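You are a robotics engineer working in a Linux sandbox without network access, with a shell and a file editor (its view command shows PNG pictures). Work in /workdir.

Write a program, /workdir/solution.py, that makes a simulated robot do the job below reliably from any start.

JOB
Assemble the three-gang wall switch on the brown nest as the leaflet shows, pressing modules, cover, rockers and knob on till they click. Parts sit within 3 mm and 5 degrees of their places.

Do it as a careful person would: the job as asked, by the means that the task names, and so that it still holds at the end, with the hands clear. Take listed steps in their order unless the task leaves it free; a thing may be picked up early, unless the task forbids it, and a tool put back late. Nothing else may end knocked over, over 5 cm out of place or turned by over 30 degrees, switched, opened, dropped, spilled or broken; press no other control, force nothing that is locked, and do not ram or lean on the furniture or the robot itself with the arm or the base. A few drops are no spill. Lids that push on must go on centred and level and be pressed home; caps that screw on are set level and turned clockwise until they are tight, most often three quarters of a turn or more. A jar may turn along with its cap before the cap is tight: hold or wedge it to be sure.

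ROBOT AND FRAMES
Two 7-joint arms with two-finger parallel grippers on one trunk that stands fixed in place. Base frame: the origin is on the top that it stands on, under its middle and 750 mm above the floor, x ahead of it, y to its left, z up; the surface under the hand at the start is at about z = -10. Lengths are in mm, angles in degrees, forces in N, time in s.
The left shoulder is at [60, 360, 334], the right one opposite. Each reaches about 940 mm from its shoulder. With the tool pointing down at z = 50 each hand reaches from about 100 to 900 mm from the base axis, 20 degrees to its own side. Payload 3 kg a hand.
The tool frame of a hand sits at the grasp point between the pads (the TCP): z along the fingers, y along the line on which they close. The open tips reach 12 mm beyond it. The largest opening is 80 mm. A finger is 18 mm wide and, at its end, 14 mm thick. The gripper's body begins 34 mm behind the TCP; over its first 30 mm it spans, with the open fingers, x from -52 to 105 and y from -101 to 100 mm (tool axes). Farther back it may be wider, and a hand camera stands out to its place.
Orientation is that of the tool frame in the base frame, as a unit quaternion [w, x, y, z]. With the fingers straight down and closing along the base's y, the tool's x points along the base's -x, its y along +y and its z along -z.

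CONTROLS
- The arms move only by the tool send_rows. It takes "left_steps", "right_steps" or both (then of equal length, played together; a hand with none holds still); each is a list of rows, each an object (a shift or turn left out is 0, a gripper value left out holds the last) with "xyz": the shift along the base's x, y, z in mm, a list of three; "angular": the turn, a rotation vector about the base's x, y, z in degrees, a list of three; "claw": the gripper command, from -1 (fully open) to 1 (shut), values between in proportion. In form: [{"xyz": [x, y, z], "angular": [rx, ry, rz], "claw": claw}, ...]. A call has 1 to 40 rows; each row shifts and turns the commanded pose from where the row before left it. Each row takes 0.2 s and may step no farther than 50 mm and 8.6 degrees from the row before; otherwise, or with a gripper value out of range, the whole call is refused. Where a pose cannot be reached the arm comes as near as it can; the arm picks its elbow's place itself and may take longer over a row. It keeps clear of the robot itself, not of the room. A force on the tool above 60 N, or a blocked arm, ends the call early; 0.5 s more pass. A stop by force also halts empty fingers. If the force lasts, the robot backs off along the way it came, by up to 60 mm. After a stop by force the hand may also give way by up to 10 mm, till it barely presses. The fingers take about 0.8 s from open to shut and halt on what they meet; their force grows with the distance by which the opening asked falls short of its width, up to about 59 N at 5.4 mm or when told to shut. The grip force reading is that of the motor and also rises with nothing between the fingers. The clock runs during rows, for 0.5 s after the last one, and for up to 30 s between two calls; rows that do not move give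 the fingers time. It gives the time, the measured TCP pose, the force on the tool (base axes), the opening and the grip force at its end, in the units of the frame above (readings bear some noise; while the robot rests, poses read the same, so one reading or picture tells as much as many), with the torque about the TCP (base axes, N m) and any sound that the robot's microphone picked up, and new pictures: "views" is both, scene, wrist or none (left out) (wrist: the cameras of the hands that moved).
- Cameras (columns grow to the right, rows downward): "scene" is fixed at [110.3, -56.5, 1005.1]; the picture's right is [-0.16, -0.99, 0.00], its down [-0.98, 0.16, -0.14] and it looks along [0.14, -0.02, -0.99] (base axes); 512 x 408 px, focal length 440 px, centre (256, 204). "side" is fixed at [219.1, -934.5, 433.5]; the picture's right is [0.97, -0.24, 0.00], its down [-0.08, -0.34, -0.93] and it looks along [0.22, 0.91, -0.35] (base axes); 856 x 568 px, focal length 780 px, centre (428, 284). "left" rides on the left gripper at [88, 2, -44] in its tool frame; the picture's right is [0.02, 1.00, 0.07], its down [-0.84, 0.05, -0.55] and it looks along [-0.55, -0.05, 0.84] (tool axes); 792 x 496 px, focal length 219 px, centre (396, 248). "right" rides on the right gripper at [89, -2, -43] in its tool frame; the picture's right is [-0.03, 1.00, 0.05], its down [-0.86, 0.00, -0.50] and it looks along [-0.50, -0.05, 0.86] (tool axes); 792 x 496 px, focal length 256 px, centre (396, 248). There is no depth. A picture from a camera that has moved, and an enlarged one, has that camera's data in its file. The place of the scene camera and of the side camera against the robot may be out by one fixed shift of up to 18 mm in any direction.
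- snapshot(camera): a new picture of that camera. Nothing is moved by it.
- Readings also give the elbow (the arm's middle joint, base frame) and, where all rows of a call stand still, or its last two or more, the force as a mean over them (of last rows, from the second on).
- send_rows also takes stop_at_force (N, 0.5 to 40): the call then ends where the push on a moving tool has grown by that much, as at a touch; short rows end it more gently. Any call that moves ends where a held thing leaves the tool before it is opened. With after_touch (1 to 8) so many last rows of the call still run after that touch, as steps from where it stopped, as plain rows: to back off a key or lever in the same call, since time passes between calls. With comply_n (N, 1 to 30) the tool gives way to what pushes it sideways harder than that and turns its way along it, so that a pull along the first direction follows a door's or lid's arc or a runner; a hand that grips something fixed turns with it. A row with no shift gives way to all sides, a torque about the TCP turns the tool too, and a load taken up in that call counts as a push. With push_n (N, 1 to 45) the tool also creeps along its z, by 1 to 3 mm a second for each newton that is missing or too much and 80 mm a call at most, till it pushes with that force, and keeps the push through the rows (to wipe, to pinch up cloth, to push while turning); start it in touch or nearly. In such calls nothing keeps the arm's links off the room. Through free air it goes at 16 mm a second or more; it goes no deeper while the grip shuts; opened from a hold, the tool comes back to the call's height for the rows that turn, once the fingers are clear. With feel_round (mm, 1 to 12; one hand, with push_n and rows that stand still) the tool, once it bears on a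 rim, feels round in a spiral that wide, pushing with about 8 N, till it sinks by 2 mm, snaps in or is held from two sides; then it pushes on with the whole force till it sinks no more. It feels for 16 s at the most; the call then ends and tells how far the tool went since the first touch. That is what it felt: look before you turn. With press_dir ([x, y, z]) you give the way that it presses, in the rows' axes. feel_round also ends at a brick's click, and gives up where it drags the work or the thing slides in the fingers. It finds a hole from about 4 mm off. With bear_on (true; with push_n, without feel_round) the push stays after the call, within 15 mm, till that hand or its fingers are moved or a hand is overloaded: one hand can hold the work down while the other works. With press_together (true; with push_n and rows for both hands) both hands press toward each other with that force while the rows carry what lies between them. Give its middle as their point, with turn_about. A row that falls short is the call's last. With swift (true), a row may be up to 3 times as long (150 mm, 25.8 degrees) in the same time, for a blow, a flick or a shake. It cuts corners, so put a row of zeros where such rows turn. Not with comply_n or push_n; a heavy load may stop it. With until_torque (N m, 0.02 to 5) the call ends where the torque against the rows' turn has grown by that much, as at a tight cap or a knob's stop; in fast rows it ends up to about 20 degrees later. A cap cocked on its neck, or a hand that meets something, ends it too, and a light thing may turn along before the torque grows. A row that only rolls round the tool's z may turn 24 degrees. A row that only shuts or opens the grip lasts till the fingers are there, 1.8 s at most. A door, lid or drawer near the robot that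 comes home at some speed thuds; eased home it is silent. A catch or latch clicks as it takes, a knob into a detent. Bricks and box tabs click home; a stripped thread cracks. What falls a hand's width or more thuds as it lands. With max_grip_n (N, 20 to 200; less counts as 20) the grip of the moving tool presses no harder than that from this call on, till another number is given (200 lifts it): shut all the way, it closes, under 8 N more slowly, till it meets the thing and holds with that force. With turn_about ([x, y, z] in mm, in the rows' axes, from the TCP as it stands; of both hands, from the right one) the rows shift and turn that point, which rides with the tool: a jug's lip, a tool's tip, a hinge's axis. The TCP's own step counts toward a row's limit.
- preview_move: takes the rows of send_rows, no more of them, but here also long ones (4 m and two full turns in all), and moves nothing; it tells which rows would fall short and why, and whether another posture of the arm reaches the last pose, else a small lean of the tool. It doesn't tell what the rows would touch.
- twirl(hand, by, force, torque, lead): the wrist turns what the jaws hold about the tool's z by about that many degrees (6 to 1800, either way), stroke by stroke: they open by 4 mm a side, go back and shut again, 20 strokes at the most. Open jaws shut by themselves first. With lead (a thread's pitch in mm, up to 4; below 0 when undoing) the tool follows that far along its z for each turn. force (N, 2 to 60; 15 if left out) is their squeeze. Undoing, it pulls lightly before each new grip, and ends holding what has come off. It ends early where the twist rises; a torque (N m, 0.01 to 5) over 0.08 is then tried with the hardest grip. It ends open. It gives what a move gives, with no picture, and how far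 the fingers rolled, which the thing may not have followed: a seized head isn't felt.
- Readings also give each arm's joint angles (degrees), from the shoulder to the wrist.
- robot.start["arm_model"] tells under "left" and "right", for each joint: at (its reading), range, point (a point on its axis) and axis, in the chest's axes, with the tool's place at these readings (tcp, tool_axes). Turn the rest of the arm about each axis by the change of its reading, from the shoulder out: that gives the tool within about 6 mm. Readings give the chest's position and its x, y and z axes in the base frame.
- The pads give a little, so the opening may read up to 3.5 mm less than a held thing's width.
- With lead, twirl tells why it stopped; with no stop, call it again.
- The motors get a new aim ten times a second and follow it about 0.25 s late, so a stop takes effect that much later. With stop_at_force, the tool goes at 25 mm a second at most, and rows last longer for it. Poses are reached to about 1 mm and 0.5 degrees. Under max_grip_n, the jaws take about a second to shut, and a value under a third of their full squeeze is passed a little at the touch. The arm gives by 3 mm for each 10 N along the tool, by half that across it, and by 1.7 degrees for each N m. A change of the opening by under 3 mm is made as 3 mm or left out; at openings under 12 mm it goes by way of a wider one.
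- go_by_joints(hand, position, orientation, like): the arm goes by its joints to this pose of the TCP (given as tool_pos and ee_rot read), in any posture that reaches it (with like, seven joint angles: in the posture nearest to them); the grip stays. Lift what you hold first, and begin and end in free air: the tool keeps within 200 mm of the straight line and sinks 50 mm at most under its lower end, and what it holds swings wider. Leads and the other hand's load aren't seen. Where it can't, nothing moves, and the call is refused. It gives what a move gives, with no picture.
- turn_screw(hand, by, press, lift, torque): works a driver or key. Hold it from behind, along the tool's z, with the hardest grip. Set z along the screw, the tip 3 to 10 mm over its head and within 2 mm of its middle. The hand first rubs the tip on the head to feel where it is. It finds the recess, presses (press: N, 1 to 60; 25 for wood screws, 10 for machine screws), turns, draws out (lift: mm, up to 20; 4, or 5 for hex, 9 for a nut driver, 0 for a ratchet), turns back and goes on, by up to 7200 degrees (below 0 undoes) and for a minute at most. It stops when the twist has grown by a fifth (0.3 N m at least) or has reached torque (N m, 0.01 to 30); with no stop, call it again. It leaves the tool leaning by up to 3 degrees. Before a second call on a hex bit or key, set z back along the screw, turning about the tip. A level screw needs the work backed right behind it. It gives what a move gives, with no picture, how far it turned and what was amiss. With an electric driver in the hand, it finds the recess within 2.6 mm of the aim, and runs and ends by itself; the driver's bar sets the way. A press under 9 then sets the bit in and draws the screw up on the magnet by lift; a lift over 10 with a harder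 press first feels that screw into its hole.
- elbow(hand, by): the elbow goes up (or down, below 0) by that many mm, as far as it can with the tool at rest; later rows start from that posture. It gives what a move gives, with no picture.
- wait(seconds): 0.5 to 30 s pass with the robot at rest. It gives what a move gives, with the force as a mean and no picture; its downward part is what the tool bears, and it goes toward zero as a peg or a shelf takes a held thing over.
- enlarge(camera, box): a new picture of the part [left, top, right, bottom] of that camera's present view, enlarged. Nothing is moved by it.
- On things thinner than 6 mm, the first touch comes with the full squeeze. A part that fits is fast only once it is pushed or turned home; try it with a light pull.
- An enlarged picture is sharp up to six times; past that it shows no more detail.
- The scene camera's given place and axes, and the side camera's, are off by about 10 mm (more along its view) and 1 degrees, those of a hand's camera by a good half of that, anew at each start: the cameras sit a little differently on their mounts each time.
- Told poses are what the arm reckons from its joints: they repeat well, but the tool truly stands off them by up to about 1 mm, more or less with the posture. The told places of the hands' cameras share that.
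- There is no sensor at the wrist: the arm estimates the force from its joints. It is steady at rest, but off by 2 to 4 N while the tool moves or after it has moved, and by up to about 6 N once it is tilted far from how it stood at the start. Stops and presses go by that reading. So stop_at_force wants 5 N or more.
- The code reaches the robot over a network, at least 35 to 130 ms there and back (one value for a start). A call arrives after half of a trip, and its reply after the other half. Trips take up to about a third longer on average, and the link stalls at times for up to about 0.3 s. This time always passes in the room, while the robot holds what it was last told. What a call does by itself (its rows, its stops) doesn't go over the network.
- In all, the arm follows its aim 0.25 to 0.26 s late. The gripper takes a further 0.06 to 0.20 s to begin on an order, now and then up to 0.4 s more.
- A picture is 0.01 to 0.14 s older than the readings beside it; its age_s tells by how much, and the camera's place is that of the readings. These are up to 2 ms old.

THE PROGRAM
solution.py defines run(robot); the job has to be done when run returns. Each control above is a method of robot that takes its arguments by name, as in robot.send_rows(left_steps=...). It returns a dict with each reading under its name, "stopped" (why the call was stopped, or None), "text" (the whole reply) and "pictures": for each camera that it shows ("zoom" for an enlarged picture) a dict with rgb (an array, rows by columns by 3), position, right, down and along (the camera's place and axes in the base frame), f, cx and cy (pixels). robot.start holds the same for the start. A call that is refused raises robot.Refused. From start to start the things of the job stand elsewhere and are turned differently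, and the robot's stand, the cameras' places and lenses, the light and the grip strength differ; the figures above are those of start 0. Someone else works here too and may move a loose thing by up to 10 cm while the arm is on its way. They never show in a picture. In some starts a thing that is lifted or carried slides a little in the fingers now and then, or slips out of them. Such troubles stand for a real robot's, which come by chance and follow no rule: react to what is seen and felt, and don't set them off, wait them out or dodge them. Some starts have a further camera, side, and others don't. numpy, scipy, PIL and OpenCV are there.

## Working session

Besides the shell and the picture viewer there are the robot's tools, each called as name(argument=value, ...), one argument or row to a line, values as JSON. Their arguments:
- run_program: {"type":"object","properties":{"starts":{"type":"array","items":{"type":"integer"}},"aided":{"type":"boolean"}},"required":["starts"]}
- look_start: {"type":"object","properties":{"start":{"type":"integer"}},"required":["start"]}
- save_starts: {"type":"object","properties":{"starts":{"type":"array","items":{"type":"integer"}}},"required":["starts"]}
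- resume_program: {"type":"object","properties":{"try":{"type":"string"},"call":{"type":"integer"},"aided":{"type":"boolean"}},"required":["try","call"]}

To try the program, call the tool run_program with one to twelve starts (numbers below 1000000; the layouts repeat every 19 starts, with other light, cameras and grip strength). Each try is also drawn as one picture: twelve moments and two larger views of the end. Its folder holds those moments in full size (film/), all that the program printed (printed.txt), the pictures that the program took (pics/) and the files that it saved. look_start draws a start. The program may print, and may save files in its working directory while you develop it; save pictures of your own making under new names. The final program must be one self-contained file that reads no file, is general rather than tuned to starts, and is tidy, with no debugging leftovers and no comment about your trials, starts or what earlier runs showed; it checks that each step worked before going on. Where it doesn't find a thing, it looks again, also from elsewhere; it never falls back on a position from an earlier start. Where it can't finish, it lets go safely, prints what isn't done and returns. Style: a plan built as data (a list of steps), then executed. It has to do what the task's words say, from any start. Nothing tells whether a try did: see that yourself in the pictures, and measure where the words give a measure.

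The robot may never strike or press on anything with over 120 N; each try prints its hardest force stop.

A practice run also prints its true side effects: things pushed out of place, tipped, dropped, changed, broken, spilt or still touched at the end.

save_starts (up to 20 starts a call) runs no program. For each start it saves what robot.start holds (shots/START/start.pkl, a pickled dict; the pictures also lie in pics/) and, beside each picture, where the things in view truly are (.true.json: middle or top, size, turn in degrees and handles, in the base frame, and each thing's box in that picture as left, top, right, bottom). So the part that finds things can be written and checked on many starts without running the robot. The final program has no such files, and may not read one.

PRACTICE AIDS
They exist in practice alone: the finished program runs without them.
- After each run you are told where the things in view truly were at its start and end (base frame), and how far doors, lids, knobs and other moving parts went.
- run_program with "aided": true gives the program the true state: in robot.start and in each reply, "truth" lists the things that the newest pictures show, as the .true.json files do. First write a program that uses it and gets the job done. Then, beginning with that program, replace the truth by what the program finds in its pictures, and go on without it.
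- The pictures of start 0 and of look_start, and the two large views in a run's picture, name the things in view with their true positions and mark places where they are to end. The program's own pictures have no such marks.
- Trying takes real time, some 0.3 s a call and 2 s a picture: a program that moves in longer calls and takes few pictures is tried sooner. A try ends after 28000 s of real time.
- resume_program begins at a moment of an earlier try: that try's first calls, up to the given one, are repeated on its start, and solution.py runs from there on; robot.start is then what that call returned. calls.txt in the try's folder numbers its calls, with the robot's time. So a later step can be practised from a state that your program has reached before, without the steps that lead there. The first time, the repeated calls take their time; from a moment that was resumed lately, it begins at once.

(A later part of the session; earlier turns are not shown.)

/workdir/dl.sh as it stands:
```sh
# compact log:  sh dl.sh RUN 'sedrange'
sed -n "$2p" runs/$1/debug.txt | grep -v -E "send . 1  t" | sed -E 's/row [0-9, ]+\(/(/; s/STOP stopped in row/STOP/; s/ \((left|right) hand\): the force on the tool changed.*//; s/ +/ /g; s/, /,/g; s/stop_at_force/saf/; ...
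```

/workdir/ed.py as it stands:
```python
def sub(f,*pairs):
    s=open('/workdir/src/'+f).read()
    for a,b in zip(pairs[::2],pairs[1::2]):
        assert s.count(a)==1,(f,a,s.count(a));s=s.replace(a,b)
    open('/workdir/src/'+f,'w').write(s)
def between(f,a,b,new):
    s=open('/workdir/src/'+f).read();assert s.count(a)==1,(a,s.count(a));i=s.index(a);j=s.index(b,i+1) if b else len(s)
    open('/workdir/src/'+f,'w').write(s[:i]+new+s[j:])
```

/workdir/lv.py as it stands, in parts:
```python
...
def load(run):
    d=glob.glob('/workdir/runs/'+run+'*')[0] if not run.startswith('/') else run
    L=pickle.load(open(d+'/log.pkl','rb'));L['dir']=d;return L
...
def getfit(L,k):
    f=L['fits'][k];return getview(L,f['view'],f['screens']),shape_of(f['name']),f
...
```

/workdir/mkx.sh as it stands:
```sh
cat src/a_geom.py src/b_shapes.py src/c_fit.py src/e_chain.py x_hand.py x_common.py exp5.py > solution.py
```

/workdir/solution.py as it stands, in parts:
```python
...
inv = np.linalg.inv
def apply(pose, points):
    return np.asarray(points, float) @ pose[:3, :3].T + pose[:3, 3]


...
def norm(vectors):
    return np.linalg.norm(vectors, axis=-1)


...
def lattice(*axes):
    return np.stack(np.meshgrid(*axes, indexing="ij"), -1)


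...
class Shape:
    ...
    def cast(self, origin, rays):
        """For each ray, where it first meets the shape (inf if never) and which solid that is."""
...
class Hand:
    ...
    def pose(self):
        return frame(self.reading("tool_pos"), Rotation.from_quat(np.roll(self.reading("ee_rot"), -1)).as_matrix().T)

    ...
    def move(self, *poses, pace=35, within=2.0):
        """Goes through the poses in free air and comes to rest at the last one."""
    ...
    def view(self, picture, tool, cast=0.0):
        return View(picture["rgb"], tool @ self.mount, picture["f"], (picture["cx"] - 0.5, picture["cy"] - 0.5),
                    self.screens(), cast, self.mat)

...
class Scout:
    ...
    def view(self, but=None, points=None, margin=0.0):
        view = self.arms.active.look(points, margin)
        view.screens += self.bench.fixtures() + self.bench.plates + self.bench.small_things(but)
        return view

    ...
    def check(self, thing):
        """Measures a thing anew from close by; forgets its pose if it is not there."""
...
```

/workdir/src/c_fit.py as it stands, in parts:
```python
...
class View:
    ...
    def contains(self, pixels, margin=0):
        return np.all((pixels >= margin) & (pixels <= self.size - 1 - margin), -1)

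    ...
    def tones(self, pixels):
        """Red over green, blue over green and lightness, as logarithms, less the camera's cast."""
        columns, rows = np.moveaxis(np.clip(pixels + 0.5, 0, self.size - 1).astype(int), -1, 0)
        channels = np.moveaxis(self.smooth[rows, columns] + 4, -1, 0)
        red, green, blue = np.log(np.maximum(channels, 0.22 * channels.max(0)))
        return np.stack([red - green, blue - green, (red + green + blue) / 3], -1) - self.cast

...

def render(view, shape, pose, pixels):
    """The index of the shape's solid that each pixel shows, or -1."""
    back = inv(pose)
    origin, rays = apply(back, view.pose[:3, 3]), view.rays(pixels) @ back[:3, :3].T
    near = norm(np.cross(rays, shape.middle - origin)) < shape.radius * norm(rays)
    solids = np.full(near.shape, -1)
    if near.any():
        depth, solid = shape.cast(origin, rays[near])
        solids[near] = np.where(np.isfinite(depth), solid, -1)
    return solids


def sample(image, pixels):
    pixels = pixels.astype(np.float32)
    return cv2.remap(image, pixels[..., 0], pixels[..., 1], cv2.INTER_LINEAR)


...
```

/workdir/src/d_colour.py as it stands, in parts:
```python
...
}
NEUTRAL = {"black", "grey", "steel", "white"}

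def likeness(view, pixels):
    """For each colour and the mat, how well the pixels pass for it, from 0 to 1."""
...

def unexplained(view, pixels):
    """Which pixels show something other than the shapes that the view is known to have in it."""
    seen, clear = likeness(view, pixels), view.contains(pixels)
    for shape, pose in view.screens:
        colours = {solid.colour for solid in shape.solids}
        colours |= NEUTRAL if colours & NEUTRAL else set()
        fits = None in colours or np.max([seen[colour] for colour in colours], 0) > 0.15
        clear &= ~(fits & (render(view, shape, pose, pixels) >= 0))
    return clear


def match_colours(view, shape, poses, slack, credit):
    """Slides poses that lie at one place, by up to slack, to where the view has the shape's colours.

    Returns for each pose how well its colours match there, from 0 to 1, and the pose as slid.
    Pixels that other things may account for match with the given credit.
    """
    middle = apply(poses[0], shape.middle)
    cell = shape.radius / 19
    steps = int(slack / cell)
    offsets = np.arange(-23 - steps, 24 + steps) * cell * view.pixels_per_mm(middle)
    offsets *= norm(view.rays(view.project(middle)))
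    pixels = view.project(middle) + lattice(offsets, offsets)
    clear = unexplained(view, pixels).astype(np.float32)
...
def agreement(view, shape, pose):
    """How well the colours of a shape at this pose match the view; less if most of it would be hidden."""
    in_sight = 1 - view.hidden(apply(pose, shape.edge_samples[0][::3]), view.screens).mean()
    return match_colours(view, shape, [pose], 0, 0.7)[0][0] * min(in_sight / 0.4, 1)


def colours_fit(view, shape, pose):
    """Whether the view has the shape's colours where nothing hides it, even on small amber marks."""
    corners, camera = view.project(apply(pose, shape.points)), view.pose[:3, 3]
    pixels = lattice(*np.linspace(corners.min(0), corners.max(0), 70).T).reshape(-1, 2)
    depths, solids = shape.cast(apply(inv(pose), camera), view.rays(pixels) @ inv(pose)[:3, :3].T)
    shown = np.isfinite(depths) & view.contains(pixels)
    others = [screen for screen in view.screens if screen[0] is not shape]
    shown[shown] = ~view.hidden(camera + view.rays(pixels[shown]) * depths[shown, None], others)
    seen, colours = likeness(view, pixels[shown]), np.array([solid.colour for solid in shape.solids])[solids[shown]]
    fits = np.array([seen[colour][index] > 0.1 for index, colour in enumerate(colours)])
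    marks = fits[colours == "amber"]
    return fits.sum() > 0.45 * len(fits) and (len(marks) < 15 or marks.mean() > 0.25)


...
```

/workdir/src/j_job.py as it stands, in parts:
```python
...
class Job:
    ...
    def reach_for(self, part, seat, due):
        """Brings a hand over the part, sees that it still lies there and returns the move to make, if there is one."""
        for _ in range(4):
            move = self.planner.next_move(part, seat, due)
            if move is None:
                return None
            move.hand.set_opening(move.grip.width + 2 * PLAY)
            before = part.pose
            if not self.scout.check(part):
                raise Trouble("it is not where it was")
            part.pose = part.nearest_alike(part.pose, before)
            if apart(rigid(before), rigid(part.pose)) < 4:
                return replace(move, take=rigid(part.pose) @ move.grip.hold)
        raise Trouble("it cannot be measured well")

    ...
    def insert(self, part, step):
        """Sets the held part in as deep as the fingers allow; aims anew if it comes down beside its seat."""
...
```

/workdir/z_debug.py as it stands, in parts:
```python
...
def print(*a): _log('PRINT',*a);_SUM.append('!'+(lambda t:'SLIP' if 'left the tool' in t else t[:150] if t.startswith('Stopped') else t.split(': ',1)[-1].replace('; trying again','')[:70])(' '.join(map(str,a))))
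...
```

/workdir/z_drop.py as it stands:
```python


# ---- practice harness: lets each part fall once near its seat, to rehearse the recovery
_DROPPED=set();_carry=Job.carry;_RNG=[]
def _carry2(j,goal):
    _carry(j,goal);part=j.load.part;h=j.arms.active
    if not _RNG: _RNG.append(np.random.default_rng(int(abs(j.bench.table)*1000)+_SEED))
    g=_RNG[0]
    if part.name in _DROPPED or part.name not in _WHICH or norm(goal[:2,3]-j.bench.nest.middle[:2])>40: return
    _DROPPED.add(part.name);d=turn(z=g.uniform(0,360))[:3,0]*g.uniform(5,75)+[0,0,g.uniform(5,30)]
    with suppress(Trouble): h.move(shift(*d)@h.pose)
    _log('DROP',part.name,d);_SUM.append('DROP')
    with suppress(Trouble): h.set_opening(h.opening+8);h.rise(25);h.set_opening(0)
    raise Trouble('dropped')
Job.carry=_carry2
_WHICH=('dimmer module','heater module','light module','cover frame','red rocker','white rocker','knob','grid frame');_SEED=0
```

```bash
cd /workdir && grep -n "render(" src/*.py lv.py | cut -c1-170; cat > e1.py <<'E'
from ed import *
between('c_fit.py','def render(','def sample(','''def trace(view, shape, pose, pixels):
    """For each pixel, the depth at which it shows the shape and the index of that solid; or inf and -1."""
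    back = inv(pose)
    origin, rays = apply(back, view.pose[:3, 3]), view.rays(pixels) @ back[:3, :3].T
    near = norm(np.cross(rays, shape.middle - origin)) < shape.radius * norm(rays)
    depths, solids = np.full(near.shape, np.inf), np.full(near.shape, -1)
    if near.any():
        depths[near], solids[near] = shape.cast(origin, rays[near])
    return depths, np.where(np.isfinite(depths), solids, -1)


def render(view, shape, pose, pixels):
    return trace(view, shape, pose, pixels)[1]


''')
between('d_colour.py','def unexplained(','def match_colours(','''def unexplained(view, pixels):
    """Which pixels show something other than the shapes that the view is known to have in it.

    On bare metal, that is also what is lighter or much darker than the rest of it.
    """
    seen, light = likeness(view, pixels), view.tones(pixels)[..., 2]
    traces = [trace(view, shape, pose, pixels) for shape, pose in view.screens]
    nearest = np.min([depths for depths, _ in traces], 0)
    clear, odd = np.ones(light.shape, bool), np.zeros(light.shape, bool)
    for (shape, _), (depths, solids) in zip(view.screens, traces):
        colours = {solid.colour for solid in shape.solids}
        colours |= NEUTRAL if colours & NEUTRAL else set()
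        fits = None in colours or np.max([seen[colour] for colour in colours], 0) > 0.15
        clear &= ~(fits & (solids >= 0))
        for index, solid in enumerate(shape.solids):
            metal = (solids == index) & (depths == nearest) & (solid.colour in METALS)
            if metal.any():
                contrast = light - np.median(light[metal])
                odd |= metal & ((contrast > 0.15) | (contrast < -0.55))
    return (clear | odd) & view.contains(pixels)


''')
sub('d_colour.py','NEUTRAL = {"black", "grey", "steel", "white"}','METALS = {"grey", "steel"}\nNEUTRAL = METALS | {"black", "white"}',
'''    depths, solids = shape.cast(apply(inv(pose), camera), view.rays(pixels) @ inv(pose)[:3, :3].T)
''','''    depths, solids = trace(view, shape, pose, pixels)
''')
sub('j_job.py','''            if not self.scout.check(part):
''','''            if not self.scout.check(part):
                move.hand.shunned.append(move.take)
''')
E
python3 e1.py; cat src/*.py z_debug.py z_drop.py > solution.py; cat > /tmp/c.py <<'E'
import sys;sys.path.insert(0,'/workdir')
from lv import *
L=load('044_start18');ims=[]
for k in [i for i,f in enumerate(L['fits']) if f['name']=='nest'][-6:-3]+[120,220,225]:
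    V,sh,f=getfit(L,k);px=lattice(*(np.arange(0.,l,2) for l in V.size));t=time.time();u=unexplained(V,px)
    im=V.rgb[::2,::2].copy();im[~u.T[:im.shape[0],:im.shape[1]]]//=4;ims.append((im,str(k)));print(agreement(V,sh,f['pose']),colours_fit(V,sh,f['pose']))
E
python3 /tmp/c.py
```

```text
src/c_fit.py:65:def render(view, shape, pose, pixels):
src/c_fit.py:105:        sides = [render(view, shape, pose, self.pixels + side * self.scale * self.across) for side in (-0.2, 0.2)]
src/d_colour.py:42:        clear &= ~(fits & (render(view, shape, pose, pixels) >= 0))
src/d_colour.py:68:        drawn = colours[render(view, shape, pose, pixels[steps:steps + 47, steps:steps + 47])]
src/f_hand.py:220:        white = np.any([render(whole, FINGER, self.pose @ pose, pixels) > 0 for pose in fingers], 0)
0.45130739146239945 True
0.35354091836790463 False
0.9707942357110928 True
0.6331016313704798 True
0.6162386743640876 True
0.6985655612632876 True
```

run_program(
  starts=[21,22,26],
  aided=true,
)

```text
start 21: the program ran to its end; ended at 418 s after 301 calls; force stops 0; side effects: none; picture: runs/045_start21/film.png
truly, at the start (base frame, mm): grid frame middle [235.0, 166.0, 7.0], turned -95.0 degrees; light switch module middle [464.0, -96.0, 4.0], turned -48.0 degrees; dimmer module middle [440.0, -320.0, 4.0], turned 154.0 degrees; heater switch module middle [383.0, -50.0, 4.0], turned 165.0 degrees; cover frame middle [375.0, 156.0, -2.0], turned 9.0 degrees; white rocker middle [220.0, -210.0, -3.0], turned 159.0 degrees; red rocker middle [160.0, -57.0, -3.0], turned 92.0 degrees; dimmer knob middle [204.0, -92.0, 0.0], turned 69.0 degrees; boxed wall switch middle [650.0, -406.0, 88.0], turned -41.0 degrees; boxed wall switch middle [651.0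, -405.0, 50.0], turned -44.0 degrees; boxed wall switch middle [652.0, -403.0, 12.0], turned -47.0 degrees; switch leaflet middle [601.0, 22.0, 117.0], turned -87.0 degrees; switch bench bin middle [533.0, 394.0, 23.0], turned -43.0 degrees; strip bench bin middle [874.0, -354.0, 23.0], turned 71.0 degrees
truly, at the end (base frame, mm): grid frame middle [328.0, -46.0, 13.0], turned -93.0 degrees; light switch module middle [464.0, -96.0, 4.0], turned -48.0 degrees; dimmer module middle [440.0, -320.0, 4.0], turned 154.0 degrees; heater switch module middle [383.0, -50.0, 4.0], turned 165.0 degrees; cover frame middle [375.0, 156.0, -2.0], turned 9.0 degrees; white rocker middle [220.0, -210.0, -3.0], turned 159.0 degrees; red rocker middle [160.0, -57.0, -3.0], turned 92.0 degrees; dimmer knob middle [204.0, -92.0, 0.0], turned 69.0 degrees
ldh wkr table -7.1 size 0.963 grid:R DROP !dropped noswingx2 nogo !Stopped because the grid frame was not found. Not fitted: cover frame, grid frame, dimmer module, heater module, light module, red rocker, knob, white | 454 s

start 22: the program ran to its end; ended at 502 s after 273 calls; force stops 0; side effects: none; picture: runs/045_start22/film.png
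truly, at the start (base frame, mm): grid frame middle [285.0, 180.0, 5.0], turned -89.0 degrees; light switch module middle [385.0, -210.0, 1.0], turned -162.0 degrees; dimmer module middle [267.0, -181.0, 1.0], turned 14.0 degrees; heater switch module middle [359.0, -117.0, 1.0], turned -12.0 degrees; cover frame middle [179.0, 111.0, -4.0], turned -116.0 degrees; white rocker middle [432.0, -143.0, -5.0], turned 162.0 degrees; red rocker middle [271.0, -374.0, -5.0], turned -48.0 degrees; dimmer knob middle [165.0, -208.0, -2.0], turned 32.0 degrees; switch leaflet middle [644.0, 2.0, 123.0], turned -86.0 degrees; boxed wall switch middle [676.0, -408.0, 93.0], turned -128.0 degrees; boxed wall switch middle [678.0, -410.0, 52.0], turned -131.0 degrees; boxed wall switch middle [679.0, -411.0, 11.0], turned -134.0 degrees; switch bench bin middle [623.0, 368.0, 21.0], turned -79.0 degrees; strip leaflet middle [950.0, -27.0, 123.0], turned 90.0 degrees
truly, at the end (base frame, mm): grid frame middle [337.0, -3.0, 19.0], turned -89.0 degrees; light switch module middle [385.0, -210.0, 1.0], turned -162.0 degrees; dimmer module middle [267.0, -181.0, 1.0], turned 14.0 degrees; heater switch module middle [359.0, -117.0, 1.0], turned -12.0 degrees; cover frame middle [179.0, 111.0, -4.0], turned -116.0 degrees; white rocker middle [432.0, -143.0, -5.0], turned 162.0 degrees; red rocker middle [271.0, -374.0, -5.0], turned -48.0 degrees; dimmer knob middle [165.0, -208.0, -2.0], turned 32.0 degrees
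ldh wkr table -9.1 size 0.928 grid:R DROP !dropped !Stopped because the grid frame was not found. Not fitted: cover frame, grid frame, dimmer module, heater module, light module, red rocker, knob, white | 583 s

start 26: the program ran to its end; ended at 482 s after 300 calls; force stops 0; side effects: none; picture: runs/045_start26/film.png
truly, at the start (base frame, mm): grid frame middle [284.0, 61.0, 13.0], turned -96.0 degrees; light switch module middle [420.0, -28.0, 9.0], turned 10.0 degrees; dimmer module middle [332.0, -298.0, 9.0], turned -157.0 degrees; heater switch module middle [220.0, -386.0, 9.0], turned -112.0 degrees; cover frame middle [416.0, 76.0, 4.0], turned -65.0 degrees; white rocker middle [239.0, -259.0, 3.0], turned -86.0 degrees; red rocker middle [296.0, -445.0, 3.0], turned 115.0 degrees; dimmer knob middle [151.0, -204.0, 5.0], turned 14.0 degrees; switch leaflet middle [615.0, -136.0, 140.0], turned -94.0 degrees; boxed wall switch middle [564.0, -558.0, 91.0], turned -145.0 degrees; boxed wall switch middle [565.0, -559.0, 54.0], turned -148.0 degrees; boxed wall switch middle [566.0, -561.0, 17.0], turned -151.0 degrees; switch bench bin middle [661.0, 272.0, 29.0], turned -79.0 degrees
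truly, at the end (base frame, mm): grid frame middle [354.0, -100.0, 34.0], turned -79.0 degrees; light switch module middle [420.0, -28.0, 9.0], turned 10.0 degrees; dimmer module middle [332.0, -298.0, 9.0], turned -157.0 degrees; heater switch module middle [220.0, -386.0, 9.0], turned -112.0 degrees; cover frame middle [416.0, 76.0, 4.0], turned -65.0 degrees; white rocker middle [239.0, -259.0, 3.0], turned -86.0 degrees; red rocker middle [296.0, -445.0, 3.0], turned 115.0 degrees; dimmer knob middle [151.0, -204.0, 5.0], turned 14.0 degrees; boxed wall switch middle [564.0, -558.0, 91.0], turned -145.0 degrees
ldh wkr table -1.1 size 0.958 grid:R DROP !dropped !Stopped because the grid frame was not found. Not fitted: cover frame, grid frame, dimmer module, heater module, light module, red rocker, knob, white | 539 s
```

```bash
cd /workdir && for r in 21 22 26; do sh dl.sh 045_start$r '/DROP/,$' 130 | grep -E "recog" | head -9; echo; done
```

```text
 138 recognise grid frame v66 0.00
 140 recognise grid frame v66 0.00
 141 recognise grid frame v67 0.00
 145 recognise grid frame v67 0.00
 151 recognise grid frame v69 0.24 fit#199 q0.39 [328.5 -42.1 -7. ] yaw83.3 tilt0.0 d [-1.5 0.1 0.1]
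 156 recognise grid frame v69 0.00
 161 recognise grid frame v71 0.20 fit#230 q0.32 [327. -42.3 4.2] yaw-92.8 tilt0.0 d [-3.6 -0.1 -0.2]
 166 recognise grid frame v71 0.00
 171 recognise grid frame v73 0.00

 104 recognise grid frame v51 0.20 fit#101 q0.34 [338.2 18.7 -1.1] yaw-269.1 tilt0.0 d [ 5. -1.6 0.1]
 108 recognise grid frame v51 0.00
 111 recognise grid frame v52 0.20 fit#135 q0.32 [338. 34.8 -1. ] yaw-269.2 tilt0.0 d [4. 1.6 0.1]
 115 recognise grid frame v52 0.00
 120 recognise grid frame v54 0.00
 124 recognise grid frame v54 0.00
 129 recognise grid frame v56 0.25 fit#199 q0.31 [334. 1.8 -1.2] yaw-269.1 tilt0.0 d [ 3.7 -5.7 -0.1]
 133 recognise grid frame v56 0.00
 135 recognise grid frame v57 0.27 fit#233 q0.38 [335.8 -3.1 2.6] yaw-268.9 tilt0.0 d [0.4 4.6 0.6]

 131 recognise grid frame v63 0.27 fit#144 q0.34 [ 364.6 -103.4 -1.1] yaw-259.6 tilt0.0 d [ 0.2 -1.3 0.1]
 136 recognise grid frame v63 0.00
 138 recognise grid frame v64 0.00
 140 recognise grid frame v64 0.00
 145 recognise grid frame v66 0.00
 146 recognise grid frame v66 0.00
 150 recognise grid frame v68 0.18 fit#180 q0.31 [ 360.1 -105.7 -1.1] yaw-259.4 tilt0.0 d [-1.3 -0.1 0. ]
 155 recognise grid frame v68 0.00
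 158 recognise grid frame v69 0.00
```

```bash
cd /workdir && python3 lv.py 045_start21 v65 v66 v69 045_start22 v50 v51 v56 045_start26 v62 v63 v68; sed -n '/^class EdgeProbe/,$p' src/c_fit.py
```

```text
class EdgeProbe:
    """The edges that one view shows across the visible edges of a shape at a supposed pose."""

    def __init__(self, view, shape, pose, reach, grain):
        self.view = view
        points, tangents, normals = shape.edge_samples
        facing = np.einsum("nij,nj->ni", normals, apply(inv(pose), view.pose[:3, 3]) - points) > 0
        rim = facing[:, 0] != facing[:, 1]
        bend = np.einsum("ni,ni->n", normals[:, 0], normals[:, 1])
        world = apply(pose, points)
        use = (rim | (bend < 0.9)) & view.contains(view.project(world), 4)
        others = [screen for screen in view.screens if screen[0] is not shape]
        use[use] = ~view.hidden(world[use], [(shape, pose), *others])
        self.index = np.flatnonzero(use)
        self.points = points[use]
        if not use.any():
            return
        self.pixels = view.project(world[use])
        along = view.project(apply(pose, self.points + 0.1 * tangents[use])) - self.pixels
        self.scale = view.pixels_per_mm(apply(pose, shape.middle))
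        self.weight = np.clip(norm(along) / (0.1 * self.scale), 0.05, 1)
        along /= norm(along)[:, None] + 1e-9
        self.across = along[:, ::-1] * [1, -1]
        sides = [render(view, shape, pose, self.pixels + side * self.scale * self.across) for side in (-0.2, 0.2)]
        self.weight *= np.where(np.minimum(*sides) < 0, 1.0, 0.4)
        blur = max(0.7, round(2 * grain * self.scale) / 2)
        pace = max(0.5, blur / 2)
        count = int(reach * self.scale / pace) + 3
        self.pace = pace / self.scale
        self.offsets = np.arange(-count, count + 1) * self.pace
        line = self.pixels[:, None] + self.scale * self.offsets[:, None] * self.across[:, None]
        taps = np.linspace(-0.4, 0.4, 5) * shape.spacing * self.scale
        dx, dy = (np.mean([sample(image, line + tap * along[:, None]) for tap in taps], 0)
                  for image in view.slope(blur))
        step, skew = (norm(dx * way[:, None, :1] + dy * way[:, None, 1:]) for way in (self.across, along))
        before, after = np.roll(step, 1, 1), np.roll(step, -1, 1)
        peak = (step > before) & (step >= after)
        peak[:, [0, -1]] = False
        strength = step ** 2 / (step ** 2 + 0.12 ** 2) * np.clip(1 - 4 * (skew / (step + 1e-6)) ** 2, 0, 1)
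        self.strength = np.where(peak, strength, 0)
        bow = np.minimum(before - 2 * step + after, -1e-6)
        self.places = self.offsets + self.pace * np.clip((before - after) / (2 * bow), -0.5, 0.5)

    def moves(self, pose):
        """How far each sample moves across its edge if the shape has this pose."""
        pixels = self.view.project(apply(pose, self.points))
        return np.einsum("ni,ni->n", pixels - self.pixels, self.across) / self.scale

    def support(self, width):
        """For each sample and offset, how near and how clear the next edge is."""
        taps = np.arange(-int(3 * width / self.pace), int(3 * width / self.pace) + 1) * self.pace
        return np.exp(ndimage.grey_dilation(np.log(self.strength + 1e-3), mode="nearest",
                                            structure=-0.5 * (taps[None] / width) ** 2))

    def nearest(self, moves, width):
        """The likeliest edge for each sample: its offset and its support."""
        support = self.strength * np.exp(-0.5 * ((self.places - moves[:, None]) / width) ** 2)
        best = (np.arange(len(moves)), support.argmax(1))
        return self.places[best], support[best]


def align(sights, spread, reach):
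    """Finds the small correction that best lays shapes' edges onto the edges in pictures.

    sights: (view, shape, function from the correction to the shape's pose) for each shape seen.
    spread: how large each entry of the correction may be; reach: how far edges may be off, in mm.
    Returns the correction and the share of the edges that the pictures bear out.
    """
    return max((align_within(sights, np.array(spread, float), share, share * reach) for share in (0.25, 1)),
               key=lambda fit: fit[1])


def align_within(sights, spread, share, reach):
    """Searches that share of the spread at random, then refines the best correction in ever finer stages."""
    free = np.flatnonzero(spread)
    value, quality = np.zeros(len(spread)), 0.0
    random = np.random.default_rng(0)
    for stage, span in enumerate((reach, max(reach / 3, 1.0), 1.0)):
        probes, slopes = [], []
        for view, shape, pose_at in sights:
            probe = EdgeProbe(view, shape, pose_at(value), span, min(span / 8, 0.1 + span / 25))
            if len(probe.points):
                probes.append(probe)
                slopes.append(np.stack([100 * probe.moves(pose_at(value + 0.01 * spread * unit))
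                                        for unit in np.eye(len(spread))[free]], 1))
        if not probes:
            return value, 0.0
        slope, weight = np.vstack(slopes), np.concatenate([probe.weight for probe in probes])
        fine = max(0.2, 0.8 / max(probe.scale for probe in probes))
        change = np.zeros(len(free))
        if stage == 0:
            tries = np.vstack([change, random.uniform(-share, share, (int(4000 * share), len(free)))])
            for width, scatter in ((span / 5, 0.25), (span / 7, 0.15), (span / 10, 0.08), (span / 14, 0)):
                score = np.zeros(len(tries))
                for probe, part in zip(probes, slopes):
                    support = probe.support(max(width, fine)) * probe.weight[:, None]
                    support[:, [0, -1]] = 0
                    cell = ((part @ tries.T - probe.offsets[0]) / probe.pace + 0.5).astype(int)
                    score += np.take_along_axis(support, cell.clip(0, support.shape[1] - 1), 1).sum(0)
                best = tries[np.argsort(-score)[:30]]
                change = best[0]
                tries = np.vstack([best, np.repeat(best, 50, 0)
                                   + random.normal(0, share * scatter, (1500, len(free)))])
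        for width in np.geomspace(max(span / 8, 1.5 * fine), max(span / 16, fine), 6):
            found = [probe.nearest(part @ change, width) for probe, part in zip(probes, slopes)]
            places, support = (np.concatenate(column) for column in zip(*found))
            trust = slope.T * (weight * support / (4 * width ** 2))
            change = np.linalg.solve(trust @ slope + np.eye(len(free)),
                                     trust @ places - value[free] / spread[free])
            quality = weight @ support / weight.sum()
        value[free] += change * spread[free]
    return value, quality


def fit_pose(views, shape, pose, spread, reach):
    """The pose near the given one at which the views show the shape, and how well they do."""
    value, quality = align([(view, shape, lambda by: nudge(pose, by)) for view in views], spread, reach)
    return nudge(pose, value), quality
```

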